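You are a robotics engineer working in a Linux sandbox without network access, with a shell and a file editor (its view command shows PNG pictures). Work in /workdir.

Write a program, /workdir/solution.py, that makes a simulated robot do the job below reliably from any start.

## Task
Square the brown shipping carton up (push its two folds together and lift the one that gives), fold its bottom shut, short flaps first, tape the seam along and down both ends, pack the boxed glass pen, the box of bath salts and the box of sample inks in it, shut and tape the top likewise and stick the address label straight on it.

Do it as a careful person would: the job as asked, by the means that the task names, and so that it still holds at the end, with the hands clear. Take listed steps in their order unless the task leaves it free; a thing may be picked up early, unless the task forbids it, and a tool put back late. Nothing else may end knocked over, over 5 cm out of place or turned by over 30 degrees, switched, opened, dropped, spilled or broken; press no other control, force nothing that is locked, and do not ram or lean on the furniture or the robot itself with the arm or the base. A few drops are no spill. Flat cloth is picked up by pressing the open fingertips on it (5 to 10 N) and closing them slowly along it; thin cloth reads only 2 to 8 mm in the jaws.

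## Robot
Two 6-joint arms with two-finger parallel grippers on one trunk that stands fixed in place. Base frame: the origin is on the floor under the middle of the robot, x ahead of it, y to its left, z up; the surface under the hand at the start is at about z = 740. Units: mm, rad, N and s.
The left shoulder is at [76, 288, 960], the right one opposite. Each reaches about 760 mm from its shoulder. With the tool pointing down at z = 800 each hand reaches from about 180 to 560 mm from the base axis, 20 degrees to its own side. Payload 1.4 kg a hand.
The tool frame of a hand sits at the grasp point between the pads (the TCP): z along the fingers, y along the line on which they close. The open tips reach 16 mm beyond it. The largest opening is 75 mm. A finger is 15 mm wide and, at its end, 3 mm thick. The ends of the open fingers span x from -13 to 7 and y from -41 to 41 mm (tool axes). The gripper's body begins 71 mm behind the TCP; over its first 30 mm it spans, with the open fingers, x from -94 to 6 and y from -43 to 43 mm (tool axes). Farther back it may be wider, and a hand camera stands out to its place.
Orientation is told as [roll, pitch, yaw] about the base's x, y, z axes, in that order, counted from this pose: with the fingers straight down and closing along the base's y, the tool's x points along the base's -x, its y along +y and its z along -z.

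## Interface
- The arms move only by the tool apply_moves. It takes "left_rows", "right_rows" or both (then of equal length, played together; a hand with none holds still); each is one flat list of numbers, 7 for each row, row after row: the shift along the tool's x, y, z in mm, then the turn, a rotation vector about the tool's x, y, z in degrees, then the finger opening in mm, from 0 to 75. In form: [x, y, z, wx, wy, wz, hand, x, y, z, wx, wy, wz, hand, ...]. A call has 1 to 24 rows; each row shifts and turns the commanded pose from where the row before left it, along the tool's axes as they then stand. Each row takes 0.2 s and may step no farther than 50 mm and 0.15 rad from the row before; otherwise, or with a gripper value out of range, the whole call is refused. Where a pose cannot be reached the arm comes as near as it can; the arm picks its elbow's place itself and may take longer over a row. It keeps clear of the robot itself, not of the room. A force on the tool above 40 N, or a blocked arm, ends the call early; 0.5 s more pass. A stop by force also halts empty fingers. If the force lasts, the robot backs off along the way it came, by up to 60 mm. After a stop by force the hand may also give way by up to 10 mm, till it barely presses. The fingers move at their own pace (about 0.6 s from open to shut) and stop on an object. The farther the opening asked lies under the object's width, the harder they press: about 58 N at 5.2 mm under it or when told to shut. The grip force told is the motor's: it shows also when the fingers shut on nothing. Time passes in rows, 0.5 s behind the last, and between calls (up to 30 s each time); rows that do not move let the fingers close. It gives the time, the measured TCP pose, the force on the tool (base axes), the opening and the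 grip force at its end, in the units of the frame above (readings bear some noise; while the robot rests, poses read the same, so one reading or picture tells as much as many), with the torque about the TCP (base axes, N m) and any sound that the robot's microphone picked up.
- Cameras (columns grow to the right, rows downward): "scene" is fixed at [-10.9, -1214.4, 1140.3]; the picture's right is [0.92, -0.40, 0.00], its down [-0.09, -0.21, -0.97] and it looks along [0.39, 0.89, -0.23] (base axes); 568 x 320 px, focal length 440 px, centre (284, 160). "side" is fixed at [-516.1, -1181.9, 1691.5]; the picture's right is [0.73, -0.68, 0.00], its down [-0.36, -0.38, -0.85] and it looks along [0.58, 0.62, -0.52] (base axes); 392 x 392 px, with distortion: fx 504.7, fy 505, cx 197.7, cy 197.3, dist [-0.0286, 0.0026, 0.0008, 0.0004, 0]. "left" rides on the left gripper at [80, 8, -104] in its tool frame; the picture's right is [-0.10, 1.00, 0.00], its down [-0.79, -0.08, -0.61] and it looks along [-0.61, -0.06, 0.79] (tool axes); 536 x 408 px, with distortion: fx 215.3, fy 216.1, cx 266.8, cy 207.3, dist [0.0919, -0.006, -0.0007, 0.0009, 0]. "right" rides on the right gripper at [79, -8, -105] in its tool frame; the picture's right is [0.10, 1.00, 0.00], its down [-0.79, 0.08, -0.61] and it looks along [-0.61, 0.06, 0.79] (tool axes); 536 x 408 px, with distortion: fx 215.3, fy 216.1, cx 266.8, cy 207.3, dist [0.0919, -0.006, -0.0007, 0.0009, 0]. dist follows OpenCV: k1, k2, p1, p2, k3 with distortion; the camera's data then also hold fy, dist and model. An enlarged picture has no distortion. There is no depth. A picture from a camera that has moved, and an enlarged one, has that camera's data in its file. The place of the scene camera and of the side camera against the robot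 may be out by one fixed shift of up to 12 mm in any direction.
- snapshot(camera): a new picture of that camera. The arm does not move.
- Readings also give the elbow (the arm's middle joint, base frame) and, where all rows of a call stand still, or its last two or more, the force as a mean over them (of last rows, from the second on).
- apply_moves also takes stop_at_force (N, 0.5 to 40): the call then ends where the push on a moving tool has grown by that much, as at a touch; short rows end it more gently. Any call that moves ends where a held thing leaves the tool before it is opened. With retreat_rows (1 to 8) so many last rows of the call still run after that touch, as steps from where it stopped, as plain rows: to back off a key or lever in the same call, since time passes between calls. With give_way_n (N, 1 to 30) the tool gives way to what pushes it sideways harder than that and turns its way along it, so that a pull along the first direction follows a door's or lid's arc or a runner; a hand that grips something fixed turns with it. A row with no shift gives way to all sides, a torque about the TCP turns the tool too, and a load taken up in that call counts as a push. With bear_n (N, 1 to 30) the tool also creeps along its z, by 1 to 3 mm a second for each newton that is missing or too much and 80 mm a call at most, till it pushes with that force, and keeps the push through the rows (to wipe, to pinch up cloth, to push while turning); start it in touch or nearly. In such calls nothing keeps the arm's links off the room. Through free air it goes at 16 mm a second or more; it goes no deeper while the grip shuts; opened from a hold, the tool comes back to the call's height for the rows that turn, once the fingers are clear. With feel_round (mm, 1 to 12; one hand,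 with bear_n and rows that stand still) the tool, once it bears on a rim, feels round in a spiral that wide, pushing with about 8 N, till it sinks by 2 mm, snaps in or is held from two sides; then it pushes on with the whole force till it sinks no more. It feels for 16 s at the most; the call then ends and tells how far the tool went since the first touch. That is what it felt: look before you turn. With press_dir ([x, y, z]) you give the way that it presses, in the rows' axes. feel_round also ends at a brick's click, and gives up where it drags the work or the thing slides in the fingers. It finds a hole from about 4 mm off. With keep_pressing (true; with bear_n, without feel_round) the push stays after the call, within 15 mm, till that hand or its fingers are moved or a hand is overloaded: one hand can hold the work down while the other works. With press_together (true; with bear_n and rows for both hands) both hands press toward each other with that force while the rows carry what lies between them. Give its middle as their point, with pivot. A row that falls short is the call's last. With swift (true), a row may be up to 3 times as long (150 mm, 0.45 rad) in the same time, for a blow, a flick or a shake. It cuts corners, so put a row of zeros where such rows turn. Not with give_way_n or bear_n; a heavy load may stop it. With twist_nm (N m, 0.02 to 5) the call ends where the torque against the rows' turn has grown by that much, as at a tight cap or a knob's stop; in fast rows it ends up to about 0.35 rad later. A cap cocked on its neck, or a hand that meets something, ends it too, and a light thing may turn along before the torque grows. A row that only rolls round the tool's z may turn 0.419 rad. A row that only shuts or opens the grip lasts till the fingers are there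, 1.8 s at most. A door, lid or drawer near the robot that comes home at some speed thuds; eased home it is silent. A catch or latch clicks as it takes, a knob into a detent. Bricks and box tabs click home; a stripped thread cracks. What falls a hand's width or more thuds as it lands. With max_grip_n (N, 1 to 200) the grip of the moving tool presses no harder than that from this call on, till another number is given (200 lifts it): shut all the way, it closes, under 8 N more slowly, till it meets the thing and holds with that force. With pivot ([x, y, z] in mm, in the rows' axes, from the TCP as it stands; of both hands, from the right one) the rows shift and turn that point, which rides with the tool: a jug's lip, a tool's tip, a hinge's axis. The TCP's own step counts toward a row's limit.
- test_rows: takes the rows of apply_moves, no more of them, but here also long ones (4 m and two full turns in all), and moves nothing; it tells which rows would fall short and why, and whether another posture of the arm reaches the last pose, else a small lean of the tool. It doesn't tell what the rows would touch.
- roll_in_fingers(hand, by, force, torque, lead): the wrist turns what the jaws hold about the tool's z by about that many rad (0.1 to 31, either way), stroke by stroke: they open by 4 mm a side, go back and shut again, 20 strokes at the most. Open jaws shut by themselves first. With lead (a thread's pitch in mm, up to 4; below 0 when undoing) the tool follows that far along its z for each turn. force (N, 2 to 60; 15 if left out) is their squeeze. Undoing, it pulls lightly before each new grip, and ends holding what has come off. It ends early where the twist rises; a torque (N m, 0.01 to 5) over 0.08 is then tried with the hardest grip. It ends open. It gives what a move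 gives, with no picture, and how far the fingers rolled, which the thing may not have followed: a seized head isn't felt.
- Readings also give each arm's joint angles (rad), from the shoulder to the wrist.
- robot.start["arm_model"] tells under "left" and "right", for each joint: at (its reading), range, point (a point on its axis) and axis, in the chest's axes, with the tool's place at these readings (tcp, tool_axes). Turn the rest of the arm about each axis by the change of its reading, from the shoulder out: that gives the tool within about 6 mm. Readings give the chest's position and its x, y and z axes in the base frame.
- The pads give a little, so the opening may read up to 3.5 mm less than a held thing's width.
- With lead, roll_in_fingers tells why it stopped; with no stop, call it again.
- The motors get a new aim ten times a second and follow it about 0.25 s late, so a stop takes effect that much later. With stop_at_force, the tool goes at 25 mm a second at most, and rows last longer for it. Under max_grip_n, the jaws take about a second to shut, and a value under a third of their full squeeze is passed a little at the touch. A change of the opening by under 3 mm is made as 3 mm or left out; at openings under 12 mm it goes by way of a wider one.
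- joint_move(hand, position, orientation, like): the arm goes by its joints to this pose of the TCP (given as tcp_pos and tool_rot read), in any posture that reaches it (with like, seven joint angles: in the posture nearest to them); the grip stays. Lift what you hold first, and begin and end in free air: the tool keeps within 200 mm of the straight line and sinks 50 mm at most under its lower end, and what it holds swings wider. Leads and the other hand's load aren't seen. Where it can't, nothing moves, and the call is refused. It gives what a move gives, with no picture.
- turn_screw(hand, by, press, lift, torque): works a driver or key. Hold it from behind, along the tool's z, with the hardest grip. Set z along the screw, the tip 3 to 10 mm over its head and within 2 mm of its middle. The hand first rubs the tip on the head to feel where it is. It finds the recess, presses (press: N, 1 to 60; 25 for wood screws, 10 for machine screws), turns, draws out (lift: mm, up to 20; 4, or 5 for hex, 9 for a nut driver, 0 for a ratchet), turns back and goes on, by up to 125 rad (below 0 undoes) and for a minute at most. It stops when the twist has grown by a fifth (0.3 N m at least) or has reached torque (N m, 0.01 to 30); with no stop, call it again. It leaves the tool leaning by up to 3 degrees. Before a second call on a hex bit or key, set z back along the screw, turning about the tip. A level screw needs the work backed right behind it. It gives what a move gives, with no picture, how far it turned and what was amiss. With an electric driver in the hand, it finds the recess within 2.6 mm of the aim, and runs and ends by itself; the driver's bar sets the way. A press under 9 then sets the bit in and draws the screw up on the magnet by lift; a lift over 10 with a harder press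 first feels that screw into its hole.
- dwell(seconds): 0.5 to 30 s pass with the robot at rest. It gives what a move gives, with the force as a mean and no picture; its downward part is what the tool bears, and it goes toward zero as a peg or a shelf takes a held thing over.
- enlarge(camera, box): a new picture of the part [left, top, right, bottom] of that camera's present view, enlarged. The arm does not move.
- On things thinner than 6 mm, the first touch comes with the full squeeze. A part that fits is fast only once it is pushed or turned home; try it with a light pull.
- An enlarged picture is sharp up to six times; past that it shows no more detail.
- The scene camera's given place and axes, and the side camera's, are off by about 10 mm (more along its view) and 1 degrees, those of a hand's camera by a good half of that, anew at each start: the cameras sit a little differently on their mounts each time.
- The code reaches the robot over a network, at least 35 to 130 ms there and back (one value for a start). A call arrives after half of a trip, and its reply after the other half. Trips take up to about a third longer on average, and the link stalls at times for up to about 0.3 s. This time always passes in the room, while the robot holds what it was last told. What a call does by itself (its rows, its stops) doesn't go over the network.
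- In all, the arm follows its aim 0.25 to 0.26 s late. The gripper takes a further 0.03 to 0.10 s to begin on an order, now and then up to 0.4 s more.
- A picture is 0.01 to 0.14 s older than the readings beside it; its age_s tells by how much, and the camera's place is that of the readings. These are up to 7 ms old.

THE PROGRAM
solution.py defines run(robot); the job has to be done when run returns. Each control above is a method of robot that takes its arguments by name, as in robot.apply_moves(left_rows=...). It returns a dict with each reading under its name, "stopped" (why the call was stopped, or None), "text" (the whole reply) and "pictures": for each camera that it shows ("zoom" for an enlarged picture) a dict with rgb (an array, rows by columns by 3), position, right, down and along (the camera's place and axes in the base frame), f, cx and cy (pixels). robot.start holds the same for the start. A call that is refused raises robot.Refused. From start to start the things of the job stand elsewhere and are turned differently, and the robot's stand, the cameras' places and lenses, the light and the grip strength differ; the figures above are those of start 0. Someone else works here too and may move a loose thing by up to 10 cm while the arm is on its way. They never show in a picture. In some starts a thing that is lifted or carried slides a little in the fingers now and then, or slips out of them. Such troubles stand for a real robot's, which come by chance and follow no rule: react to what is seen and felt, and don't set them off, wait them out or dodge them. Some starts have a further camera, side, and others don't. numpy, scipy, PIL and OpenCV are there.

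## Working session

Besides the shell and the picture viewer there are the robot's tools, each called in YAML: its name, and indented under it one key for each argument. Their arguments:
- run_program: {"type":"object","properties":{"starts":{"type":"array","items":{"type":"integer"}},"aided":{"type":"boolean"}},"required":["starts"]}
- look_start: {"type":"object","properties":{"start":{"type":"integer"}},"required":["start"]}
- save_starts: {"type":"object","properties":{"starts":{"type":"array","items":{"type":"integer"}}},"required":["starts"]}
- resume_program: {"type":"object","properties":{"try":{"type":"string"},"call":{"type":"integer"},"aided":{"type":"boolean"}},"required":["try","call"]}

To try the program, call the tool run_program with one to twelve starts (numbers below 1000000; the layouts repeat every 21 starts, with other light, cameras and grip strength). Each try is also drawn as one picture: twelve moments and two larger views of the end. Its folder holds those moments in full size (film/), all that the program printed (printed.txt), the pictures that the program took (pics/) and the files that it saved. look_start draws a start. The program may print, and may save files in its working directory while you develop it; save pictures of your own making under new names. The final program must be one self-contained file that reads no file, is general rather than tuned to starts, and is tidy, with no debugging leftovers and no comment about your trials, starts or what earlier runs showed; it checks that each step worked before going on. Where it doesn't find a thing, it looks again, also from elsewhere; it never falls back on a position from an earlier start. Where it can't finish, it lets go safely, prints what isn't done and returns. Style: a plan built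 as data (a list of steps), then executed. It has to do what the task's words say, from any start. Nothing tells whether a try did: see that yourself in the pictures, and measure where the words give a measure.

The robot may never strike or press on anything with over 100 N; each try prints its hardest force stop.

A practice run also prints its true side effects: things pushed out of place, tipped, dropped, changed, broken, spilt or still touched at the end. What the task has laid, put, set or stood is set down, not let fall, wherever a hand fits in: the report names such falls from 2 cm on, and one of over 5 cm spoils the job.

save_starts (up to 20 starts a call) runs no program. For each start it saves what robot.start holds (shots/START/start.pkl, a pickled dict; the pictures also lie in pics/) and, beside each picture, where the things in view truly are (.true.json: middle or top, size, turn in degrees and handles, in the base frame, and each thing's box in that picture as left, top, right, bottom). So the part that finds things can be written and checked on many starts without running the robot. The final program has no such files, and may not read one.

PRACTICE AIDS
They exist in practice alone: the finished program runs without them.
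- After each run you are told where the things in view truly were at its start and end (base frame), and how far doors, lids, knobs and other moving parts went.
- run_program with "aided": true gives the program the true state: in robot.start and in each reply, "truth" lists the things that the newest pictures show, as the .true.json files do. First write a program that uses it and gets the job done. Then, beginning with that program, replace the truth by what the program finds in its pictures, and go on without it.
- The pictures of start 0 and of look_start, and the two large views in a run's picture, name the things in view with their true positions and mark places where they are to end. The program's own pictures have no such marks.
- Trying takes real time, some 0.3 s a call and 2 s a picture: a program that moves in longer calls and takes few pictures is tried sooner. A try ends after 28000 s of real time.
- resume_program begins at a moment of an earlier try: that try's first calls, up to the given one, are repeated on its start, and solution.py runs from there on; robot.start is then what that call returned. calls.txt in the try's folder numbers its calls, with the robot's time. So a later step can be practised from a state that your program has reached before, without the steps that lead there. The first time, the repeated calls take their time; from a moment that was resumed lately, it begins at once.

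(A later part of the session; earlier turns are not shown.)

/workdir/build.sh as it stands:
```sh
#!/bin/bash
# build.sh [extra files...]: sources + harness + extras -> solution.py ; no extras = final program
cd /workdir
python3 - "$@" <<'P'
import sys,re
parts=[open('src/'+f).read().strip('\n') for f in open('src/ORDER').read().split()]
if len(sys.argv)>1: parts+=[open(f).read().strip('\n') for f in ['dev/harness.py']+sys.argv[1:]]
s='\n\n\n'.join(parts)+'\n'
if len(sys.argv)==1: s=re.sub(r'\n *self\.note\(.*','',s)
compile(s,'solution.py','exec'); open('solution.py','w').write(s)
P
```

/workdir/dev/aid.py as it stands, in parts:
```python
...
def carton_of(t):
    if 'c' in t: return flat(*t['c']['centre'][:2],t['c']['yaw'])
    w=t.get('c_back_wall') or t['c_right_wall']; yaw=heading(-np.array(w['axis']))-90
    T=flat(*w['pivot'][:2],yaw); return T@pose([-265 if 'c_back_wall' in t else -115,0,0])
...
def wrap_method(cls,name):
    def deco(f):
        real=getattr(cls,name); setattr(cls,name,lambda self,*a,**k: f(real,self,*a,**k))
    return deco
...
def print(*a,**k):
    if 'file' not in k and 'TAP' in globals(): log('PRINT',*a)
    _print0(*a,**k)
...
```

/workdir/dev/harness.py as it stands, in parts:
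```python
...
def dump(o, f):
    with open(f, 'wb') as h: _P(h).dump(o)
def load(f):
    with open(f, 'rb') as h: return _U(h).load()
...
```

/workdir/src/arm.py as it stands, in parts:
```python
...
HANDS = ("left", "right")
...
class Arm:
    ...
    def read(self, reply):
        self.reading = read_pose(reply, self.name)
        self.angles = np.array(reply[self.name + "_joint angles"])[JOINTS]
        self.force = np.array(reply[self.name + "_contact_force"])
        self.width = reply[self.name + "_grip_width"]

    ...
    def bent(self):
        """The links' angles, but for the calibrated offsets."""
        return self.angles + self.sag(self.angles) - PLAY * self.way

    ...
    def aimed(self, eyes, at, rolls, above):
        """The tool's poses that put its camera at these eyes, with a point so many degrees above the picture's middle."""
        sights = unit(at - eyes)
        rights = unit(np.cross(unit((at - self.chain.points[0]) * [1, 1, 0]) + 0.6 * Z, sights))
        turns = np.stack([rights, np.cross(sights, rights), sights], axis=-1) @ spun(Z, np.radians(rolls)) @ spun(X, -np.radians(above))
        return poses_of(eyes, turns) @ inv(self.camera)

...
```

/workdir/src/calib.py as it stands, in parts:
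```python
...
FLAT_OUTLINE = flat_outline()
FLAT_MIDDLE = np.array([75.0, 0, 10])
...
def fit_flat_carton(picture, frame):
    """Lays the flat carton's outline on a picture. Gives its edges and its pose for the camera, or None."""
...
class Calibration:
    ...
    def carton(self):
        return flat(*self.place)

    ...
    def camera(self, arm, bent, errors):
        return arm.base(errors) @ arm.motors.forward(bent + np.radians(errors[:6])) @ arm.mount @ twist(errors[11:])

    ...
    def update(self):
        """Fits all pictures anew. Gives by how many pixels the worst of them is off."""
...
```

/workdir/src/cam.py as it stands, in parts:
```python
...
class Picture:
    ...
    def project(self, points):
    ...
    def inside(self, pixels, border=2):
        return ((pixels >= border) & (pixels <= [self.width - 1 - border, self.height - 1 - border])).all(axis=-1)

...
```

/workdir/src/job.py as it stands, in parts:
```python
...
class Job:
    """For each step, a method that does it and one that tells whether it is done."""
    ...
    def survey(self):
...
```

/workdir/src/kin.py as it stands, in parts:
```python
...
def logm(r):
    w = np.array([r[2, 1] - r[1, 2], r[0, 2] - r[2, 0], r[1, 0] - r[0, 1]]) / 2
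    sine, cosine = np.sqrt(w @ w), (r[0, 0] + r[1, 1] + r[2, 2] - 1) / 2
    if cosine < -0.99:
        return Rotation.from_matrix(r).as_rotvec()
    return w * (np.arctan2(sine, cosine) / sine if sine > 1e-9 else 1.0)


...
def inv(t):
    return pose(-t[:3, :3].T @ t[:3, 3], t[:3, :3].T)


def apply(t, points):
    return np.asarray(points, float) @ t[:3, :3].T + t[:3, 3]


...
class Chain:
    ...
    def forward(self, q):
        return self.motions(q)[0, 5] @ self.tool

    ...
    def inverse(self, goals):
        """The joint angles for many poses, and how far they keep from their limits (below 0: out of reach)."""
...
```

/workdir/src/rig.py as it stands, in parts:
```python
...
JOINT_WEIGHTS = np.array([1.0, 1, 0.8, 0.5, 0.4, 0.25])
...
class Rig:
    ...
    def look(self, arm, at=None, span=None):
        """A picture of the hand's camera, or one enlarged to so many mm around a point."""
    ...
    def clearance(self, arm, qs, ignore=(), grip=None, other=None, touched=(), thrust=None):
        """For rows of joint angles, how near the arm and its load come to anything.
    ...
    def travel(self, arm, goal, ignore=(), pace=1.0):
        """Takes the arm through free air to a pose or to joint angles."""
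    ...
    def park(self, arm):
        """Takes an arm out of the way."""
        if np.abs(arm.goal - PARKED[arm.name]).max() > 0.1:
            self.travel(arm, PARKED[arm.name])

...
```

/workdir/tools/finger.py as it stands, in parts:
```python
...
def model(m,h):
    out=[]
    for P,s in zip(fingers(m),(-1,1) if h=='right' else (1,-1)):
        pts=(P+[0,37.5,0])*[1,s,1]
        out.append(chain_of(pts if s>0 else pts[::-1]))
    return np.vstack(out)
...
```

```bash
cd /workdir && sed -n 268,375p src/rig.py && sed -n 1,56p src/handling.py
```

```text
        best = None
        for leader, follower in (self.arms, self.arms[::-1]):
            one = self.plan(leader, **{**wishes[leader], "ignore": (*wishes[leader].get("ignore", ()), "arm")})
            if one is None:
                return None
            with leader.supposing(grip=wishes[leader]["grip"]):
                two = self.plan(follower, **wishes[follower], others=one.qs)
            if two is not None and (best is None or one.cost + two.cost < sum(way.cost for way in best.values())):
                best = {leader: one, follower: two}
        return best

    def route(self, arm, goal, ignore=(), margin=22.0):
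        """A way through free air from where the arm stands to these joint angles, or None."""
        start = arm.goal
        ends = np.array([start, goal])
        near_ends = np.minimum(self.clearance(arm, ends, ignore) - 2, margin)
        weight = JOINT_WEIGHTS

        def free(a, b):
            qs = joint_line(a, b)
            away = np.abs((qs[:, None] - ends) * weight).sum(axis=2)
            return (self.clearance(arm, qs, ignore) >= np.minimum(margin, (near_ends + 40 * away).min(axis=1))).all()

        def grow(tree, towards, reach):
            nodes, parents = tree
            k = np.argmin((((np.array(nodes) - towards) * weight) ** 2).sum(axis=1))
            distance = np.linalg.norm((towards - nodes[k]) * weight)
            new = nodes[k] + (towards - nodes[k]) * min(1, reach / max(distance, 1e-9))
            if not free(nodes[k], new):
                return None
            nodes.append(new)
            parents.append(k)
            return new

        def branch(tree):
            k, nodes = len(tree[0]) - 1, []
            while k >= 0:
                nodes.append(tree[0][k])
                k = tree[1][k]
            return nodes

        way = [start, goal] if free(start, goal) else None
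        trees = [([start], [-1]), ([goal], [-1])]
        for n in range(1500):
            if way:
                break
            towards = start + (goal - start) * self.random.random() + self.random.normal(0, 0.25 + n / 1200, 6) / np.sqrt(weight)
            new = grow(trees[n % 2], np.clip(towards, arm.chain.low, arm.chain.high), self.random.uniform(0.08, 0.5))
            if new is not None and grow(trees[1 - n % 2], new, 9) is not None:
                way = branch(trees[0])[::-1] + branch(trees[1])[1:]
        if not way:
            return None
        if len(way) > 2:
            way = [start] + [q for a, b in zip(way, way[1:]) for q in joint_line(a, b, 0.2)]
            for _ in range(40):
                i, j = np.sort(self.random.integers(0, len(way), 2))
                if j > i + 1 and free(way[i], way[j]):
                    way = way[:i + 1] + list(joint_line(way[i], way[j], 0.2)) + way[j + 1:]
        return np.array([q for a, b in zip(way, way[1:]) for q in joint_line(a, b, 0.02)])

    def travel(self, arm, goal, ignore=(), pace=1.0):
        """Takes the arm through free air to a pose or to joint angles."""
        if np.ndim(goal) == 2:
            (goal,), (slack,) = arm.chain.inverse(goal)
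            if slack < -0.03:
                raise Trouble(f"a pose is out of the {arm.name} arm's reach")
        for _ in range(3):
            way = self.route(arm, goal, ignore)
            if way is None:
                break
            tools = arm.chain.motions(np.vstack([arm.goal, way]))[:, 5] @ arm.chain.tool
            lengths = [max(np.divide(gap(a, b), (38, 6.8))) for a, b in zip(tools, tools[1:])]
            lengths = np.maximum(lengths, np.abs(np.diff(np.vstack([arm.goal, way]), axis=0)).max(axis=1) / 0.16) / pace
            marks = np.r_[0, np.cumsum(lengths)]
            stops = np.linspace(0, marks[-1], 2 + int(marks[-1]))[1:]
            rows = np.column_stack([np.interp(stops, marks, column) for column in np.vstack([arm.goal, way]).T])
            arm.relax()
            if self.play({arm: rows}):
                return
            self.withdraw(arm)
        raise Trouble(f"the {arm.name} arm finds no free way")

    def park(self, arm):
        """Takes an arm out of the way."""
        if np.abs(arm.goal - PARKED[arm.name]).max() > 0.1:
            self.travel(arm, PARKED[arm.name])

    def gather(self, goals):
        """Takes the arms to their joint angles, first the one that the other leaves more room for."""
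        def room(arm):
            return between(arm.balls(joint_line(arm.goal, goals[arm])), self.other(arm).balls(self.other(arm).goal)).min()
        order = sorted(goals, key=room, reverse=True)
        if len(order) > 1 and room(order[0]) < 35:
            self.park(order[1])
        for arm in order:
            self.travel(arm, goals[arm])

    def withdraw(self, arm):
        """Ends all pushing, and backs the hand off from what it may touch."""
        arm.goal = arm.q
        arm.relax()
        self.play({arm: [arm.goal] * 2})
        if self.clearance(arm, arm.goal)[0] < 20:
            back = -arm.target[:3, 2]
            ways = [line([arm.target, shifted(arm.target, 45 * unit(way))], 15) for way in (back, back + Z, Z, back + 0.3 * Z + arm.side * Y)]
            ways = [qs for qs in map(arm.follow, ways) if qs is not None]
            if ways:
                self.play({arm: max(ways, key=lambda qs: self.clearance(arm, qs).sum())})
# ----------------------------------------------------------------------------------------------------------------------
# Handling the carton with the fingertips
# ----------------------------------------------------------------------------------------------------------------------


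def downward_turns(count=90, rolls=16):
    """Orientations of a tool, spread evenly from straight down to a little above level."""
    k = np.arange(count) + 0.5
    heights, bearings = -1 + 1.15 * k / count, k * np.pi * (3 - np.sqrt(5))
    ways = np.column_stack([np.sqrt(1 - heights ** 2) * np.cos(bearings), np.sqrt(1 - heights ** 2) * np.sin(bearings), heights])
    return np.array([axes(way, Z) @ rot(Z, roll) for way in ways for roll in np.arange(rolls) * 360 / rolls])


ANY_TURN = downward_turns()
TABLE_TOP = Box(pose(), [0, -2000, 0], [2000, 2000, TABLE])


def touching(point, normal, turns):
    """For each orientation, the tool's pose with which the fingertips touch a surface at this point."""
    depth = (-(normal @ turns) @ TIP_CORNERS.T).max(axis=-1)
    return poses_of(point + depth[..., None] * normal - turns @ TIP, turns)


def fingertip_layers(points, normals, lean, flat_side=0.35, weight=1.0):
    """The poses with which closed fingertips may touch each of these points, leaning by so much at most, and their costs."""
    leans, grippy = np.degrees(np.arccos(-normals @ ANY_TURN[:, :, 2].T)), -normals @ ANY_TURN[:, :, 0].T < flat_side
    return dict(layers=[touching(point, normal, ANY_TURN) for point, normal in zip(points, normals)],
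                costs=np.where(grippy & (leans < lean), weight * (leans / 60) ** 2, np.inf))


def paired_turns(rolls, leans):
    """Orientations with which both open fingertips touch a face that looks along y, and which may follow which."""
    turns = np.array([rot(Y, roll) @ axes(-Y, X) @ rot(Y, lean) for roll in rolls for lean in leans])
    roll, lean = np.divmod(np.arange(len(turns)), len(leans))
    return turns, (roll[:, None] == roll) & (np.abs(lean[:, None] - lean) <= 2), np.tile(leans, len(rolls))


Carry = namedtuple("Carry", "ways grips pushes end")
Bend = namedtuple("Bend", "ways bed phases")
Fold = namedtuple("Fold", "ways flaps angles creasing creases")
Creasing = namedtuple("Creasing", "last place radii moments")
Touch = namedtuple("Touch", "tip tilt force", defaults=[0 * Z])
Hold = namedtuple("Hold", "corner left right")
Phase = namedtuple("Phase", "holds settle wait", defaults=[False, 0])

SET = 0.6                                                         # the share of a bend that a crease keeps
CREASINGS = {SHORT_WALLS: Creasing(148, 0, ([0, 90, 148], [62, 56, 38]), ([0, 17, 60, 90, 150], [0, 350, 370, 260, 170])),
             LONG_WALLS: Creasing(90, -20, ([0, 90], [60, 54]), ([0, 14, 25, 55, 70, 90], [0, 350, 430, 430, 340, 260]))}


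def at_folds(corner, share=1.0, left_off=(0, 0, 0), right_off=(0, 0, 0)):
    """The left fingertips on the table at the left fold, and the right ones pushing the right fold toward them."""
    sine, cosine, beyond = np.sin(np.radians(corner)), np.cos(np.radians(corner)), max(corner - 90, 0)
    fold = np.array([LENGTH / 2 + WIDTH * cosine + BOARD * sine + 5 - beyond / 15, 0, WIDTH * sine - 3.2 + beyond / 10])
    force = share * np.interp(corner, [5, 8, 12, 20, 30, 45, 60, 90], [24, 22, 19, 14, 10, 7, 5, 4])
    push, down = force * unit(fold + LENGTH / 2 * X), (2 + 0.15 * force) * (not np.any(left_off))
```

```bash
cd /workdir && cat tools/dry.py tools/dr.sh dev/aid.py
```

```text
"""dry run of solution.py (dev build) on an ideal robot with stubbed sight: python3 tools/dry.py START [why]"""
import sys,pickle,os,glob,time,json
os.environ['OMP_NUM_THREADS']=os.environ['OPENBLAS_NUM_THREADS']='1'
import numpy as np
N=int(sys.argv[1]); os.makedirs(f'/tmp/dry/{N}',exist_ok=True); os.chdir(f'/tmp/dry/{N}'); open('log.txt','w')
exec(compile(open('/workdir/solution.py').read(),'solution.py','exec'))
RESUME=max(f for f in glob.glob('/workdir/runs/*/ck_*_s3.pkl') if int(f.split('_start')[1].split('/')[0])%21==N)[14:]; STOP_AFTER=int(os.environ.get('STOP',99))
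SWEPT=[]
class Dry:
    class Refused(Exception): pass
    def __init__(s,n): s.start=pickle.load(open(f'/workdir/shots/0/start.pkl','rb')); s.start.pop('truth',None); s.t=0
    def reply(s):
        r=dict(stopped=None,text='heard: rip, snap',time=s.t)
        for a in JOB.rig.arms:
            m=a.goal-np.radians(a.errors[:6]); m=m-a.sag(m); T=a.motors.forward(m); j=np.zeros(7); j[JOINTS]=m
            r.update({a.name+'_tcp_pos':T[:3,3],a.name+'_tool_rot':Rotation.from_matrix(T[:3,:3]@DOWN.T).as_euler('xyz'),a.name+'_joint angles':j,a.name+'_contact_force':np.zeros(3),a.name+'_torque':np.zeros(3),a.name+'_grip_width':a.grip or (TAKING[0].width if TAKING else JOB.carrying.loads[a].width if a in JOB.carrying.loads else 0)})
            c,rad=a.balls(a.goal); low=c[0,:,2]-rad<TABLE+70; SWEPT.append((getattr(JOB,'next',0),a.name,c[0][low],rad[low]))
        return r
    def apply_moves(s,**k): s.t+=.5+.2*len(k.get('left_rows') or k.get('right_rows'))/7; return s.reply()
    def joint_move(s,**k): return s.reply()
    def dwell(s,seconds): s.t+=seconds; return s.reply()
    def snapshot(s,camera): return dict(stopped=None,text='',pictures={camera:s.start['pictures'][camera]})
TAKING=[]
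@wrap_method(Carrying,'take')
def _(real,self,arm,thing,grasp):
    TAKING[:]=[thing]; log('  take',arm.name,thing.name,thing.frame[:2,3],round(heading(thing.frame[:,0])),'tool z',(thing.frame@grasp)[:3,2].round(2).tolist())
    try: real(self,arm,thing,grasp)
    finally: TAKING.clear()
@wrap_method(Carrying,'set_down')
def _(real,self,arm,frame): log('  put',frame[:2,3],round(heading(frame[:,0]))); real(self,arm,frame)
@wrap_method(Rig,'watch')
def _(real,self,arm,points,*a):
    p=real(self,arm,points,*a); s=p.shows(points).mean()
    if s<.95: log('  poor view',arm.name,round(s,2),a)
    return p
RNG=np.random.default_rng(N)
def _measure(self,guesses,flaps=()):
    for arm in self.rig.arms: self.rig.watch(arm,guesses[0].corners(),(290,400),(40,75))
    c=guesses[0]; c=c.at(c.site+RNG.normal(0,[4,4,1.5])); log('  seen',brief(c)); return c
Sight.measure=_measure; Sight.relook=lambda s,a,t:True; Sight.grasp_of=lambda s,a,t:t.grasp; Sight.inside=lambda *a:True
_taped=Sight.taped; Sight.taped=lambda s,c:(_taped(s,c),True)[1]
found_near=lambda th,ps,f,r:f
record=lambda *a,**k:None
if len(sys.argv)>2: WHY[0]=True
DRY=True; t0=time.time(); d=Dry(N); run(d); print(N,'dry: robot s',round(d.t),'cpu s',round(time.time()-t0)); pickle.dump((SWEPT,JOB.sites),open('swept.pkl','wb'))
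#!/bin/bash
# dr.sh N... : dry runs, two at a time, short report
cd /workdir
printf "%s\n" "$@" | xargs -P 2 -I{} sh -c 'timeout 280 python3 tools/dry.py {} why > /tmp/dry_{}.txt 2>&1'
for n in "$@"; do echo "[$n] $(grep -o "sites .*" /tmp/dry/$n/log.txt)"; uniq /tmp/dry_$n.txt | tail -${T:-5} | cut -c1-170; done
# ---- development: logging, checkpoints, truth as a safety net ----
RESUME=None; STOP_AFTER=None; AID=True; JOB=None; PEEK=True
TK={'pen':'pen','bath salts':'bath_salts','inks':'sample_inks','tape gun':'red_tape_gun','label':'address_label'}
def carton_of(t):
    if 'c' in t: return flat(*t['c']['centre'][:2],t['c']['yaw'])
    w=t.get('c_back_wall') or t['c_right_wall']; yaw=heading(-np.array(w['axis']))-90
    T=flat(*w['pivot'][:2],yaw); return T@pose([-265 if 'c_back_wall' in t else -115,0,0])
def aided(): return bool(TAP.truth) and not globals().get('DRY') and hasattr(JOB,'G')
def tframe(th,like=None):
    t=TAP.truth.get(TK[th.name])
    if t is None: return None
    f=JOB.G@pose(t['centre'],rot(Z,t['yaw']+90*(th.name=='label')))
    if like is not None and th.name!='tape gun' and f[:3,0]@like[:3,0]<0: f=nudged(f,[0,0,180])
    return f
def brief(c): return f"{c.site.round(1).tolist()} up{c.frame[2,2]:.2f} c{c.corner:.1f} "+' '.join(str([int(round(c.flaps[w,e])) for w in WALLS]).replace(' ','') for e in (-1,1))
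def _note(self,tag,*more):
    if globals().get('DRY'): return
    rig=JOB.rig; t=TAP.truth.get('address_label')
    log('  .',tag,*[np.round(np.array(m,float),1).tolist() for m in more],*[f"{a.name[0]}{apply(a.tool,TIP)-apply(a.target,TIP)}" for a in rig.arms],'|',brief(truth_carton(G=JOB.G)) if aided() else '',
        *([t['centre'],t['yaw'],t['tilt'],t['foot_top_z']] if t and isinstance(self,Labelling) else []))
    if PEEK and tag in ('arrived','label taken','laid','pinned','dabbed','lowered'):
        for a in rig.arms: rig.look(a)
for _c in (Handling,Taping,Packing,Labelling,Job): _c.note=_note
def record(kind,**d):
    os.makedirs('cases',exist_ok=True); dump(dict(kind=kind,G=getattr(JOB,'G',None),truth=TAP.truth,others={k:v for k,v in JOB.rig.obstacles.items()},table=JOB.sight.table,**d),f'cases/{TAP.n:04d}_{kind}.pkl')
def wrap_method(cls,name):
    def deco(f):
        real=getattr(cls,name); setattr(cls,name,lambda self,*a,**k: f(real,self,*a,**k))
    return deco
@wrap_method(Sight,'measure')
def _(real,self,guesses,flaps=()):
    n=len(LOOKS); t0=time.process_time()
    if aided() and AID:
        pictures=[self.rig.watch(arm,guesses[0].corners(),(290,400),(40,75)) for arm in self.rig.arms]
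        c=self.carton_in(pictures,guesses)
        if c: c.flaps.update({flap:flap_angle(pictures,c,flap) for flap in flaps})
    else:
        try: c=real(self,guesses,flaps)
        except Trouble: c=None
    t=truth_carton(G=JOB.G) if aided() else None
    record('carton',looks=LOOKS[n:],guesses=guesses,flaps=flaps,found=c,true=t)
    log('  seen',c and brief(c),f'cpu{time.process_time()-t0:.0f}')
    if t is not None:
        ok=c is not None and c.up==t.up and np.abs(c.site-t.site).max()<8 and abs(c.corner-t.corner)<4 and max(abs(c.flaps[k]-t.flaps[k]) for k in t.flaps)<8
        log('  true',brief(t),'' if ok else 'BAD')
        if not ok and AID: c=t.at(t.site) if abs(t.frame[2,2]-t.up)<.02 else t
    if c is None: raise Trouble('the carton is not found')
    return c
def _against_truth(self,thing,what):
    f=tframe(thing,thing.frame) if aided() else None
    if f is None: return log('  '+what,thing.name,thing.frame[:2,3],round(heading(thing.frame[:,0])))
    d=inv(f)@thing.frame; bad=np.linalg.norm(d[:2,3])>9 or abs(heading(d[:,0]))>6
    log('  '+what,thing.name,thing.frame[:2,3],round(heading(thing.frame[:,0])),'err',d[:3,3],round(heading(d[:,0]),1),'tilt',TAP.truth[TK[thing.name]]['tilt'],'BAD'*int(bad))
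    if bad and AID and TAP.truth[TK[thing.name]]['n']==TAP.n: self.place(thing,thing.lying(*f[:2,3],heading(f[:,0])))
@wrap_method(Sight,'search')
def _(real,self,thing,pictures=()):
    n=len(LOOKS); before=thing.frame
    try: real(self,thing,pictures)
    except Trouble:
        log('  search FAILED',thing.name)
        if not (aided() and AID): raise
        f=tframe(thing); self.place(thing,thing.lying(*f[:2,3],heading(f[:,0])))
    record('search',looks=[p.n for p in pictures]+LOOKS[n:],name=thing.name,before=before,found=thing.frame); _against_truth(self,thing,'search')
@wrap_method(Sight,'relook')
def _(real,self,arm,thing):
    n=len(LOOKS); before=thing.frame; r=real(self,arm,thing)
    record('relook',looks=LOOKS[n:n+1],name=thing.name,before=before,found=thing.frame); _against_truth(self,thing,f'relook {int(r)}'); return r
@wrap_method(Sight,'grasp_of')
def _(real,self,arm,thing):
    n=len(LOOKS); g=real(self,arm,thing); d=thing.grasp@inv(g); record('grasp',looks=LOOKS[n:],name=thing.name,before=thing.grasp,found=g)
    t=TAP.truth.get(TK[thing.name]) if aided() else None
    log('  grasp',thing.name,'unseen' if g is thing.grasp else '',d[:3,3],np.degrees(logm(d[:3,:3])),'w',arm.width,*(['true-old',apply(JOB.G,t['centre'])-(arm.tool@inv(thing.grasp))[:3,3],'true-new',apply(JOB.G,t['centre'])-(arm.tool@inv(g))[:3,3],t['tilt']] if t else []))
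    if t and AID and np.linalg.norm(apply(JOB.G,t['centre'])-(arm.tool@inv(g))[:3,3])>np.linalg.norm(apply(JOB.G,t['centre'])-(arm.tool@inv(thing.grasp))[:3,3])+4: log('  grasp BAD'); return thing.grasp
    return g
@wrap_method(Sight,'taped')
def _(real,self,carton):
    n=len(LOOKS); r=real(self,carton); record('taped',looks=LOOKS[n:],carton=carton,found=r); log('  taped',r); return r or (aided() and AID)
@wrap_method(Sight,'inside')
def _(real,self,arm,thing,carton):
    n=len(LOOKS); r=real(self,arm,thing,carton); record('inside',looks=LOOKS[n:],carton=carton,name=thing.name,before=thing.frame,found=r)
    f=tframe(thing) if aided() else None
    if f is None: log('  inside',thing.name,r); return r
    d=inv(floor_of(truth_carton(G=JOB.G)))@f; log('  inside',thing.name,r,d[:3,3],round(wrap(heading(d[:,0]),180)),TAP.truth[TK[thing.name]]['tilt'])
    return (np.abs(d[:2,3]).max()<75 and d[2,3]<100) if AID else r
@wrap_method(Job,'survey')
def _(real,self):
    self.G=self.calibration.carton@inv(carton_of(TAP.truth)) if TAP.truth else np.eye(4)
    log('  calib',self.calibration.place,*[a.errors[:11] for a in self.rig.arms]); real(self)
    log('  table',self.sight.table[:2,3],round(heading(self.sight.table[:,0]),1),'board',self.rig.obstacles['room'][0].frame[:2,3])
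@wrap_method(Job,'choose_sites')
def _(real,self):
    real(self); log('  sites',{k:v.tolist() for k,v in self.sites.items()})
@wrap_method(Job,'labelled')
def _(real,self):
    r=real(self)
    if self.label_laid: log('  labelled',r,TAP.truth.get('address_label'))
    return r
_print0=print
def print(*a,**k):
    if 'file' not in k and 'TAP' in globals(): log('PRINT',*a)
    _print0(*a,**k)
_work0=work
def work(job,step):
    k=(PLAN+TIDYING).index(step); log('STEP',k,step.name); t0=time.process_time(); ok=_work0(job,step)
    log('  end',ok,f'cpu{time.process_time()-t0:.0f}'); job.next=k+1
    if k>=2: job.calibration.views=[]
    if ok and k>=2 and not globals().get('DRY'): checkpoint(job,f's{k+1}')
    if (not ok and STOP_ON_FAIL) or k==STOP_AFTER: raise StopIteration
    return ok
STOP_ON_FAIL=True
_run0=run; _Job0=Job.__init__
def run(robot):
    global JOB
    job=begin(robot,RESUME)
    for steps in (PLAN,TIDYING): steps[:]=[s._replace(do=getattr(Job,s.do.__name__),done=getattr(Job,s.done.__name__)) for s in steps]
    def init(self,robot):
        global JOB
        JOB=self
        if job: vars(self).update(vars(job))
        else: _Job0(self,robot)
    Job.__init__=init
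    if job:
        _w=globals()['work']; globals()['work']=lambda j,s: (PLAN+TIDYING).index(s)<job.next or _w(j,s)
    try: _run0(TAP)
    except StopIteration: print('stopped after step',JOB.next-1)
    except Exception: print(traceback.format_exc()[-900:])
```

```bash
cd /workdir && cat /tmp/cal9.py; cat tools/lib.py | head -60
```

```text
exec(open('/workdir/tools/lib.py').read())
for d in sorted(glob.glob('runs/05[78]_start*')):
    ck=glob.glob(d+'/ck_*_s3.pkl')
    if not ck: continue
    job=load(ck[0])['job']; rig=job.rig; cal=job.calibration; cal.views=[]; out=[]
    ps=[p for p in map(load,sorted(glob.glob(d+'/looks/*.pkl'))[:26]) if 'calibrate' in p.tag]
    for p in ps:
        p.arm=getattr(rig,p.arm); p.frame=cal.camera(p.arm,p.bent,p.arm.errors); f=fit_flat_carton(p,cal.carton)
        if f:
            e=inv(cal.carton)@p.frame@f[1]; out.append((np.linalg.norm(apply(e,FLAT_MIDDLE)-FLAT_MIDDLE),np.degrees(p.bent[1]),p.arm.name[0]))
    print(d[14:],'J4',*[a.errors[3].round(1) for a in rig.arms],'med',np.median([o[0] for o in out]).round(1),*[f'{o[2]}{o[0]:.0f}@{o[1]:.0f}' for o in out if o[0]>2.5 or o[1]>56])
import pickle,sys,glob,json,os
for _f in open('/workdir/src/ORDER').read().split(): exec(compile(open('/workdir/src/'+_f).read(),_f,'exec'))
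exec(open('/workdir/dev/harness.py').read())
class FakeRobot:
    class Refused(Exception): pass
    def __init__(s,n): s.start=pickle.load(open(f'/workdir/shots/{n}/start.pkl','rb'))
def truth_of(n):
    return {SHORT(t['name']):t for f in glob.glob(f'/workdir/shots/{n}/pics/*.true.json') for t in json.load(open(f))['things']}
def carton_of(t):
    if 'c' in t: return flat(*t['c']['centre'][:2],t['c']['yaw'])
    w=t.get('c_back_wall') or t['c_right_wall']; yaw=heading(-np.array(w['axis']))-90
    T=flat(*w['pivot'][:2],yaw); return T@pose([-265 if 'c_back_wall' in t else -115,0,0])
exec(open('/workdir/exp/common.py').read())
```

```bash
cd /workdir && cat > /tmp/cal10.py <<'EOF'
exec(open('/workdir/tools/lib.py').read())
np.set_printoptions(precision=1,suppress=True,linewidth=200)
for d,name in (('runs/058_start12','left'),('runs/058_start9','left'),('runs/058_start9','right')):
    job=load(glob.glob(d+'/ck_*_s3.pkl')[0])['job']; rig=job.rig; cal=job.calibration; cal.views=[]
    ps=[p for p in map(load,sorted(glob.glob(d+'/looks/*.pkl'))[:40]) if 'calibrate' in p.tag and p.arm==name]
    arm=getattr(rig,name); fits=[]
    for p in ps:
        p.arm=arm; p.frame=cal.camera(arm,p.bent,arm.errors); f=fit_flat_carton(p,cal.carton)
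        if f: fits.append((p,f))
    good=[(p,f) for p,f in fits if np.degrees(p.bent[1])<50]
    cal.views=[(p,f[0]) for p,f in good]; cal.update()
    print(d,name,arm.errors[:11])
    for p,f in fits[:16]:
        cam=cal.carton@inv(f[1]); true=cam@inv(arm.camera); model=cal.camera(arm,p.bent,arm.errors)@inv(arm.camera); read=arm.motors.forward(p.bent)
        print(np.degrees(p.bent).round(0),'model-read',model[:3,3]-read[:3,3],'true-model',true[:3,3]-model[:3,3],np.degrees(logm(true[:3,:3]@model[:3,:3].T)))
EOF
python3 /tmp/cal10.py 2>&1 | tail -40
```

```text
runs/058_start12 left [-0.1 -0.2  0.8  5.1 -0.5  0.2  0.   0.  -2.9 -0.3 -0.2]
[46. 51. 56. 41. 75. 63.] model-read [-14.9  15.1 -10. ] true-model [ 5.7  1.1 -0.7] [-0.2  0.2 -0.1]
[ 56.  51.  68.  20.  94. 105.] model-read [-11.4  15.9 -16.5] true-model [-1.2  0.1 -1.1] [-0.2 -0.4  0.1]
[58. 49. 66. 27. 98. 67.] model-read [-12.1  18.1 -13.8] true-model [-0.8  0.8 -0.8] [-0.3 -0.3  0.3]
[ 57.  46.  58.  38. 101. -92.] model-read [-11.   16.2 -15.1] true-model [-3.4 -2.5  0.4] [-0.3 -0.2 -0.3]
[ 49.  27. 127. -39.  78.  94.] model-read [ -9.2   9.9 -20.9] true-model [ 1.  -0.1 -1.2] [-0.2 -0.2  0.5]
[ 89.  21.  90.  45. 143. -57.] model-read [-0.5 16.2 -7.1] true-model [-0.   0.3 -2.1] [-0.1 -0.3 -0.2]
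[28. 64. 33. 64. 45. 72.] model-read [-14.    7.8  -3.3] true-model [-17.7  -4.9  -2.7] [ 0.4  0.8 -0.6]
[ 72.  36. 104. -11. 131. -91.] model-read [ -3.9  12.5 -15.1] true-model [-0.9 -0.6 -3.3] [-0.  -0.4 -0.1]
[ 74.  45.  31.  78. 114. -12.] model-read [-7.1 21.  -7.2] true-model [-4.6 -0.7 -2.7] [ 0.  -0.6  0.2]
[ 68.  50.  55.  41. 113. 106.] model-read [ -8.1  19.2 -15. ] true-model [-2.6  0.2 -2.3] [-0.1 -0.4  0.1]
[ 44.   5. 117.   7.  71.  80.] model-read [-12.7  11.9 -17.8] true-model [-1.8 -0.9 -3.4] [-0.1 -0.3  0.4]
[ 72.  49.  33.  70. 122. -59.] model-read [-6.1 17.6 -9. ] true-model [-0.9  0.7 -0.6] [-0.2 -0.4 -0. ]
[35. 66. 32. 56. 47. 52.] model-read [-14.   10.   -4.1] true-model [-15.8  -3.1  -3.7] [ 0.4  0.8 -0.8]
[ 77.  47.  80.   9. 135. -74.] model-read [ -3.1  13.9 -12.3] true-model [ 0.8  0.8 -2.4] [-0.2 -0.3 -0.2]
[ 77.  47.  80.   9. 135. -74.] model-read [ -3.1  13.9 -12.3] true-model [ 0.   0.5 -2.2] [-0.2 -0.4 -0.1]
[28. 62. 40. 52. 31. 80.] model-read [-10.5   6.6  -3.9] true-model [-14.7  -4.6  -2.3] [ 0.5  0.7 -0.6]
runs/058_start9 left [ 0.1 -0.2 -0.6 -3.9 -2.8  0.5 -0.  -0.  -1.1 -0.   0. ]
[ 53.  43.  67.  36.  92. 112.] model-read [  1.5 -16.2  17.3] true-model [-0.4 -0.2  0.1] [-0.   0.1  0.1]
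[ 75.  28. 112.   0. 143. -70.] model-read [  0.2 -16.2   3.2] true-model [-0.2  0.4 -1.8] [-0.3 -0.2  0. ]
[23. 60. 37. 68. 42. 87.] model-read [ 6.3 -7.3 13.7] true-model [13.7 -3.4 -2.1] [-0.1  0.8 -0.1]
[ 70.  51.  35.  77. 125.  19.] model-read [ -1.2 -19.6   1.6] true-model [-2.3 -0.1 -1.7] [-0.2 -0.2  0.2]
[ 33.  18. 137. -30.  56.  90.] model-read [ 0.7 -7.3 17.8] true-model [-0.8 -1.1  0.8] [ 0.2 -0.   0.3]
[ 52.  52.  51.  48. 102. -91.] model-read [  4.1 -18.3   9.3] true-model [ 2.9 -1.3  0.3] [-0.3  0.1  0.1]
[ 77.  21.  98.  31. 139. -54.] model-read [ -1.  -16.6   1.4] true-model [-1.2 -0.4 -2.3] [-0.2 -0.2  0.1]
[ 85.  16. 113.  20. 151. -77.] model-read [ -1.4 -13.6  -0.1] true-model [ 2.5  1.3 -2.9] [-0.1 -0.1  0.1]
runs/058_start9 right [-0.  -0.   0.7 -0.1  2.3 -1.9  0.  -0.   1.1 -0.2 -0.8]
[41. 11. 86. 83. 89. 41.] model-read [ 1.6 -8.1 -0.5] true-model [ 0.6 -2.2 -0.6] [ 0.1 -0.1 -0. ]
[-51.  33.  90.  83.  35. -25.] model-read [-7.7  0.2 -2.1] true-model [-0.4 -0.  -3.5] [ 0.2 -0.6  0.3]
[  -6.   -0.  116.   37.   74. -111.] model-read [-3.1 -6.4  2.6] true-model [ 0.9 -0.5 -1.3] [ 0.2 -0.1  0. ]
[ 50. -28. 159.  19. 136. -41.] model-read [-0.1 -7.4  6.7] true-model [-0.7  0.  -1.6] [-0.2 -0.3  0.2]
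[ 41.  12.  82.  78. 111. 103.] model-read [ 0.2 -7.4  1.5] true-model [10.5 -1.9  1. ] [0.1 1.2 0.3]
[-27.  44.  66.  85.  47.  53.] model-read [-7.1 -2.1 -1.3] true-model [-1.5 -0.4 -2.8] [ 0.1 -0.6 -0.2]
[-39.   5. 145.  15.  35.  68.] model-read [-4.3 -0.4 -4.3] true-model [-0.7  0.5 -2.1] [ 0.3 -0.3  0.1]
[  -9.   47.   43.   82.   69. -102.] model-read [-2.1 -6.7  4.2] true-model [-0.2  1.  -1.5] [0.  0.2 0.5]
```

```bash
cd /workdir && cat > /tmp/cal11.py <<'EOF'
exec(open('/workdir/tools/lib.py').read())
np.set_printoptions(precision=1,suppress=True,linewidth=200)
rows=[]
for d in sorted(glob.glob('runs/05[78]_start*')):
    ck=glob.glob(d+'/ck_*_s3.pkl')
    job=load(ck[0])['job']; rig=job.rig; cal=job.calibration; n=int(d.split('start')[1])
    C=inv(job.G)@cal.carton
    for name in HANDS:
        ps=[p for p in map(load,sorted(glob.glob(d+'/looks/*.pkl'))[:40]) if 'calibrate' in p.tag and p.arm==name]
        arm=getattr(rig,name)
        for p in ps:
            p.arm=arm; p.frame=cal.camera(arm,p.bent,arm.errors); f=fit_flat_carton(p,cal.carton)
            if f:
                true=C@inv(f[1])@inv(arm.camera); read=arm.motors.forward(p.bent)
                rows.append((n,name,p.bent,true,read,arm.errors))
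pickle.dump(rows,open('/tmp/calrows.pkl','wb'))
for n,name in ((12,'left'),(9,'left'),(12,'right')):
    print(n,name)
    for r in [r for r in rows if r[:2]==(n,name)][:13]:
        print(np.degrees(r[2]).round(0),r[4][:3,3].round(0),'true-read',r[3][:3,3]-r[4][:3,3],np.degrees(logm(r[3][:3,:3]@r[4][:3,:3].T)))
EOF
python3 /tmp/cal11.py 2>&1 | tail -40
```

```text
Traceback (most recent call last):
  File "/tmp/cal11.py", line 7, in <module>
    C=inv(job.G)@cal.carton
          ^^^^^
AttributeError: 'Job' object has no attribute 'G'
```

```bash
cd /workdir && sed -i 's|C=inv(job.G)@cal.carton|C=carton_of(truth_of(n))|' /tmp/cal11.py && python3 /tmp/cal11.py 2>&1 | tail -40
```

```text
Traceback (most recent call last):
  File "/tmp/cal11.py", line 6, in <module>
    job=load(ck[0])['job']; rig=job.rig; cal=job.calibration; n=int(d.split('start')[1])
             ~~^^^
IndexError: list index out of range
```

```bash
cd /workdir && sed -i "s|    job=load(ck\[0\])|    if not ck: continue\n    job=load(ck[0])|" /tmp/cal11.py && python3 /tmp/cal11.py 2>&1 | tail -40; ls runs/05[78]*/ck_*s3.pkl | wc -l
```

```text
12 left
[46. 51. 56. 41. 75. 63.] [ 401. -178.  910.] true-read [ 17.1  19.6 -10.4] [3.5 4.5 0.1]
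[ 56.  51.  68.  20.  94. 105.] [ 395. -241.  881.] true-read [ 13.9  19.1 -17.4] [4.  3.2 0.2]
[58. 49. 66. 27. 98. 67.] [ 368. -219.  882.] true-read [ 13.5  22.  -14.4] [4.1 3.1 0.5]
[ 57.  46.  58.  38. 101. -92.] [ 452. -163.  956.] true-read [ 12.4  17.2 -14.2] [ 3.7  3.1 -0.1]
[ 49.  27. 127. -39.  78.  94.] [ 334. -136.  910.] true-read [ 17.8  12.8 -22. ] [3.8 3.8 0.4]
[ 89.  21.  90.  45. 143. -57.] [ 220. -100. 1030.] true-read [25.7 18.9 -8.7] [ 5.2  0.  -0.1]
[28. 64. 33. 64. 45. 72.] [472. -88. 952.] true-read [-5.7  6.6 -5.6] [ 2.5  6.1 -0.4]
[ 72.  36. 104. -11. 131. -91.] [ 353. -143.  919.] true-read [ 21.7  14.9 -17.9] [ 4.8  1.5 -0.2]
[ 74.  45.  31.  78. 114. -12.] [ 271. -146. 1045.] true-read [14.9 23.2 -9.6] [5.  1.1 0.5]
[ 68.  50.  55.  41. 113. 106.] [ 315. -266.  926.] true-read [ 15.9  22.  -17.1] [4.8 2.2 0.4]
[ 44.   5. 117.   7.  71.  80.] [ 312.  -82. 1005.] true-read [ 11.3  13.9 -21. ] [3.4 4.1 0.5]
[ 72.  49.  33.  70. 122. -59.] [ 339. -164. 1043.] true-read [19.6 21.3 -9.1] [4.6 1.6 0.2]
[35. 66. 32. 56. 47. 52.] [ 439. -138.  923.] true-read [-3.4 10.4 -7.6] [ 3.2  5.7 -0.6]
9 left
[ 53.  43.  67.  36.  92. 112.] [ 391. -201.  934.] true-read [-10.9  -6.5  17.4] [-5.4 -0.8 -0.5]
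[ 75.  28. 112.   0. 143. -70.] [324. -71. 925.] true-read [-13.9  -6.6   1. ] [-5.7  0.8 -1. ]
[23. 60. 37. 68. 42. 87.] [492. -54. 974.] true-read [ 6.2  0.4 11.5] [-4.4 -2.1  0.1]
[ 70.  51.  35.  77. 125.  19.] [ 307. -129.  977.] true-read [-16.7 -11.1  -0.3] [-5.9  0.7  0.2]
[ 33.  18. 137. -30.  56.  90.] [341. -32. 908.] true-read [-14.1   0.8  18.8] [-3.8 -2.8 -1.2]
[ 52.  52.  51.  48. 102. -91.] [ 487. -114.  925.] true-read [-6.5 -8.5  9.2] [-5.6 -0.7 -0.3]
[ 77.  21.  98.  31. 139. -54.] [300. -69. 990.] true-read [-16.1  -8.2  -1.2] [-5.7  1.2 -0.5]
[ 85.  16. 113.  20. 151. -77.] [261. -54. 999.] true-read [-12.9  -3.7  -3.4] [-5.4  2.  -0.6]
12 right
[10.  5. 99. 75. 90. 10.] [ 307. -247.  979.] true-read [0.7 0.2 1.2] [ 1.   0.1 -2.9]
[ 58.  37. 102.  68. 149.   1.] [ 327. -145.  905.] true-read [ 0.6 -6.4 -3.5] [ 1.4 -1.  -2.3]
[ 14. -64. 153.  43. 107. -94.] [ 269. -343.  996.] true-read [ 1.6 -1.8 -3.6] [ 2.7 -0.9 -0.9]
[-57.  36. 108.  74.  32.  18.] [ 315. -422.  914.] true-read [ 6.  -3.6  5.6] [ 1.9  0.2 -2.2]
[ 35.  19.  86.  76. 115.  85.] [ 368. -122.  963.] true-read [ 0.7 -1.4 -1. ] [ 1.2 -0.2 -2.5]
[  1.  33.  63.  83.  97. -80.] [ 474. -353.  984.] true-read [-1.9 -0.7  1.2] [ 1.2 -0.3 -2.7]
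[ 35.  16. 102.  53. 122. 108.] [ 411. -122.  919.] true-read [8.1 0.7 0.1] [ 1.1  0.7 -3. ]
[-38.  28.  89.  72.  48.  60.] [ 412. -402.  967.] true-read [ 3.  -3.   5.4] [ 1.7 -0.1 -2.4]
[-23. -12. 109.  69.  91.  -2.] [ 270. -395. 1004.] true-read [2.1 1.5 0.4] [ 1.9 -0.9 -2.3]
[ 61.   5. 133.  55. 149. -26.] [ 282. -218.  951.] true-read [ 0.6 -5.  -3.9] [ 1.7 -0.6 -2.1]
[ -17.   10.  120.   34.   69. -111.] [ 426. -391.  883.] true-read [ 0.2 -0.6  2. ] [ 1.9 -0.1 -2.2]
[ 40.   5.  97.  69. 111.  96.] [333. -99. 990.] true-read [ 4.  -0.6 -0.1] [ 1.3  0.5 -2.8]
[-30.  38.  78.  77.  55.  19.] [ 410. -379.  927.] true-read [ 3.9 -2.5  6. ] [ 1.4  0.2 -2.7]
13
```

```bash
cd /workdir && ls runs/058_start12/pics | head -8; cat > /tmp/cal12.py <<'EOF'
exec(open('/workdir/tools/lib.py').read())
np.set_printoptions(precision=1,suppress=True,linewidth=200)
d='runs/058_start12'
job=load(glob.glob(d+'/ck_*_s3.pkl')[0])['job']; rig=job.rig
js=sorted(glob.glob(d+'/pics/*_left.json'))
ps=[p for p in map(load,sorted(glob.glob(d+'/looks/*.pkl'))[:40]) if p.arm=='left']
print(len(js),len(ps))
for j,p in list(zip(js,ps))[:15]:
    c=json.load(open(j)); T=rig.left.motors.forward(p.bent)
    print(os.path.basename(j),p.n,np.degrees(p.bent).round(0),apply(inv(T),np.array(c['position'])),c.get('age_s'))
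EOF
python3 /tmp/cal12.py
```

```text
000_left.json
000_left.png
000_right.json
000_right.png
000_scene.json
000_scene.png
000_side.json
000_side.png
40 23
000_left.json 1 [43. 15. 81. 83. 90. 43.] [  79.1    9.  -106.6] 0.1
001_left.json 4 [43. 15. 81. 83. 90. 43.] [  79.1    9.  -106.6] 0.11
004_left.json 23 [46. 51. 56. 41. 75. 63.] [ 142.9  122.5 -343.6] 0.122
029_left.json 25 [ 56.  51.  68.  20.  94. 105.] [ -10.9   30.7 -177.2] 0.111
032_left.json 27 [58. 49. 66. 27. 98. 67.] [ 45.  -64.  -90.6] 0.1
034_left.json 29 [ 57.  46.  58.  38. 101. -92.] [-174.3  -73.3  -72.4] 0.102
037_left.json 32 [ 49.  27. 127. -39.  78.  94.] [-118.3 -166.3  -53.6] 0.097
041_left.json 35 [ 89.  21.  90.  45. 143. -57.] [-17.8 -56.3  36.2] 0.097
045_left.json 38 [28. 64. 33. 64. 45. 72.] [ 297.7  131.1 -129.5] 0.099
049_left.json 41 [ 72.  36. 104. -11. 131. -91.] [179.4  57.2 -54.2] 0.116
053_left.json 43 [ 74.  45.  31.  78. 114. -12.] [94.3 44.  23.8] 0.112
056_left.json 45 [ 68.  50.  55.  41. 113. 106.] [-132.    66.  -268.5] 0.121
058_left.json 47 [ 44.   5. 117.   7.  71.  80.] [180.8 -66.7 126.8] 0.106
061_left.json 50 [ 72.  49.  33.  70. 122. -59.] [  56.7 -125.3 -129.4] 0.112
065_left.json 52 [35. 66. 32. 56. 47. 52.] [ 168.2  -95.4 -175.9] 0.111
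```

```bash
cd /workdir && sed -i 's/zip(js,ps)/zip(js[1:],ps)/' /tmp/cal12.py && python3 /tmp/cal12.py; grep -n "" runs/058_start12/trace.txt | sed -n 33,40p | cut -c1-330
```

```text
40 23
001_left.json 1 [43. 15. 81. 83. 90. 43.] [  79.1    9.  -106.6] 0.11
004_left.json 4 [43. 15. 81. 83. 90. 43.] [  79.1    9.  -106.6] 0.122
029_left.json 23 [46. 51. 56. 41. 75. 63.] [  77.9    3.9 -109.4] 0.111
032_left.json 25 [ 56.  51.  68.  20.  94. 105.] [  80.7    2.2 -110. ] 0.1
034_left.json 27 [58. 49. 66. 27. 98. 67.] [  76.3    3.5 -109.1] 0.102
037_left.json 29 [ 57.  46.  58.  38. 101. -92.] [  80.3   12.4 -111.2] 0.097
041_left.json 32 [ 49.  27. 127. -39.  78.  94.] [  79.2    4.1 -106.2] 0.097
045_left.json 35 [ 89.  21.  90.  45. 143. -57.] [  81.1    9.5 -106.8] 0.099
049_left.json 38 [28. 64. 33. 64. 45. 72.] [  81.4    5.1 -110. ] 0.116
053_left.json 41 [ 72.  36. 104. -11. 131. -91.] [  81.1   10.6 -107.4] 0.112
056_left.json 43 [ 74.  45.  31.  78. 114. -12.] [  78.8    9.6 -108.2] 0.121
058_left.json 45 [ 68.  50.  55.  41. 113. 106.] [  76.7    3.2 -108.4] 0.106
061_left.json 47 [ 44.   5. 117.   7.  71.  80.] [  77.6    5.8 -106.6] 0.112
065_left.json 50 [ 72.  49.  33.  70. 122. -59.] [  81.3   10.4 -109.2] 0.111
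068_left.json 52 [35. 66. 32. 56. 47. 52.] [  78.2    5.2 -108.8] 0.117
33:33 70s +3.4 work>calibrate>travel | l [243 -95 953] e[ -2.9 -13.8 -64. ] 52.8d L0.0 F[0 4 0] w75 
34:34 72s +1.5 work>calibrate>travel | l [ 246  -81 1015] e[ 0.3  0.3 -1.4] 0.3d L0.0 F[ 1 -1  2] w75 
35:35 0s +0.8 calibrate>_look_saved>look | l [ 246  -81 1015] e[ 0.3  0.3 -1.4] 0.3d L0.0 F[ 1 -1  2] w75 
36:36 79s +3.4 work>calibrate>travel | l [ 395 -100  906] e[-74.5 -23.7 -33. ] 40.1d L0.0 F[-13   8  -2] w75 
37:37 80s +1.3 work>calibrate>travel | l [469 -75 941] e[0.1 1.  1.4] 0.2d L0.0 F[ 5 -2  1] w75 
38:38 0s +0.6 calibrate>_look_saved>look | l [469 -75 941] e[0.1 1.  1.4] 0.2d L0.0 F[ 5 -2  1] w75 
39:39 87s +3.4 work>calibrate>travel | l [ 407 -162  874] e[ 43.9 -25.4 -22.4] 59.3d L0.0 F[ 3 -5 -1] w75 
40:40 89s +1.6 work>calibrate>travel | l [ 362 -136  893] e[-0.9  1.1 -3.7] 0.4d L0.0 F[ 2 -6 -2] w75 
```

```bash
cd /workdir && cat > exp/cal.py <<'EOF'
def _survey_then(real,self):
    real(self); rig=self.rig; arm=rig.left; rig.park(rig.right); c=self.calibration.carton; middle=apply(c,FLAT_MIDDLE); R=rig.random
    eyes=R.uniform([150,middle[1]-250,880],[680,middle[1]+380,1130],(12000,3))
    qs,slack=arm.chain.inverse(arm.aimed(eyes,middle+R.normal(0,20,eyes.shape),R.uniform(-150,150,len(eyes)),14)); qs=qs[slack>0]; qs=qs[rig.clearance(arm,qs)>45]
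    ok=[]
    for q in qs:
        px=arm.lens.project(apply(inv(arm.chain.forward(q)@arm.camera)@c,FLAT_OUTLINE.reshape(-1,3)))
        if (arm.lens.inside(px)&(px[:,1]<290)).mean()>.8: ok.append(q)
    ok=np.array(ok); picks=[0]
    while len(picks)<55: picks.append(np.argmax(np.min(np.linalg.norm(((ok[:,None]-ok[picks])*[1,1.5,1,.7,1,.15]),axis=2),axis=1)))
    todo=list(ok[picks]); out=[]
    while todo:
        q=todo.pop(int(np.argmin([np.abs((q-arm.goal)*JOINT_WEIGHTS).sum() for q in todo])))
        try: rig.travel(arm,q)
        except Trouble: continue
        p=rig.look(arm); f=fit_flat_carton(p,c); C=carton_of(TAP.truth)
        if f: out.append((p.n,p.bent,C@inv(f[1])@inv(arm.mount),arm.motors.forward(p.bent),arm.angles,arm.reading,C))
    pickle.dump(out,open('calrows.pkl','wb')); raise StopIteration
wrap_method(Job,'survey')(_survey_then); Job.survey.__name__='survey'
EOF
cat exp/stop2.py; grep -n "__name__" dev/*.py; ./build.sh dev/aid.py exp/cal.py
```

```text
STOP_AFTER=2
dev/aid.py:115:    for steps in (PLAN,TIDYING): steps[:]=[s._replace(do=getattr(Job,s.do.__name__),done=getattr(Job,s.done.__name__)) for s in steps]
dev/harness.py:6:        if isinstance(o, type) and globals().get(o.__name__) is o and o.__module__ == __name__: return ('cls', o.__name__)
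dev/harness.py:10:        if globals().get(c.__name__) is c and c.__module__ == __name__ and not isinstance(o, BaseException):
```

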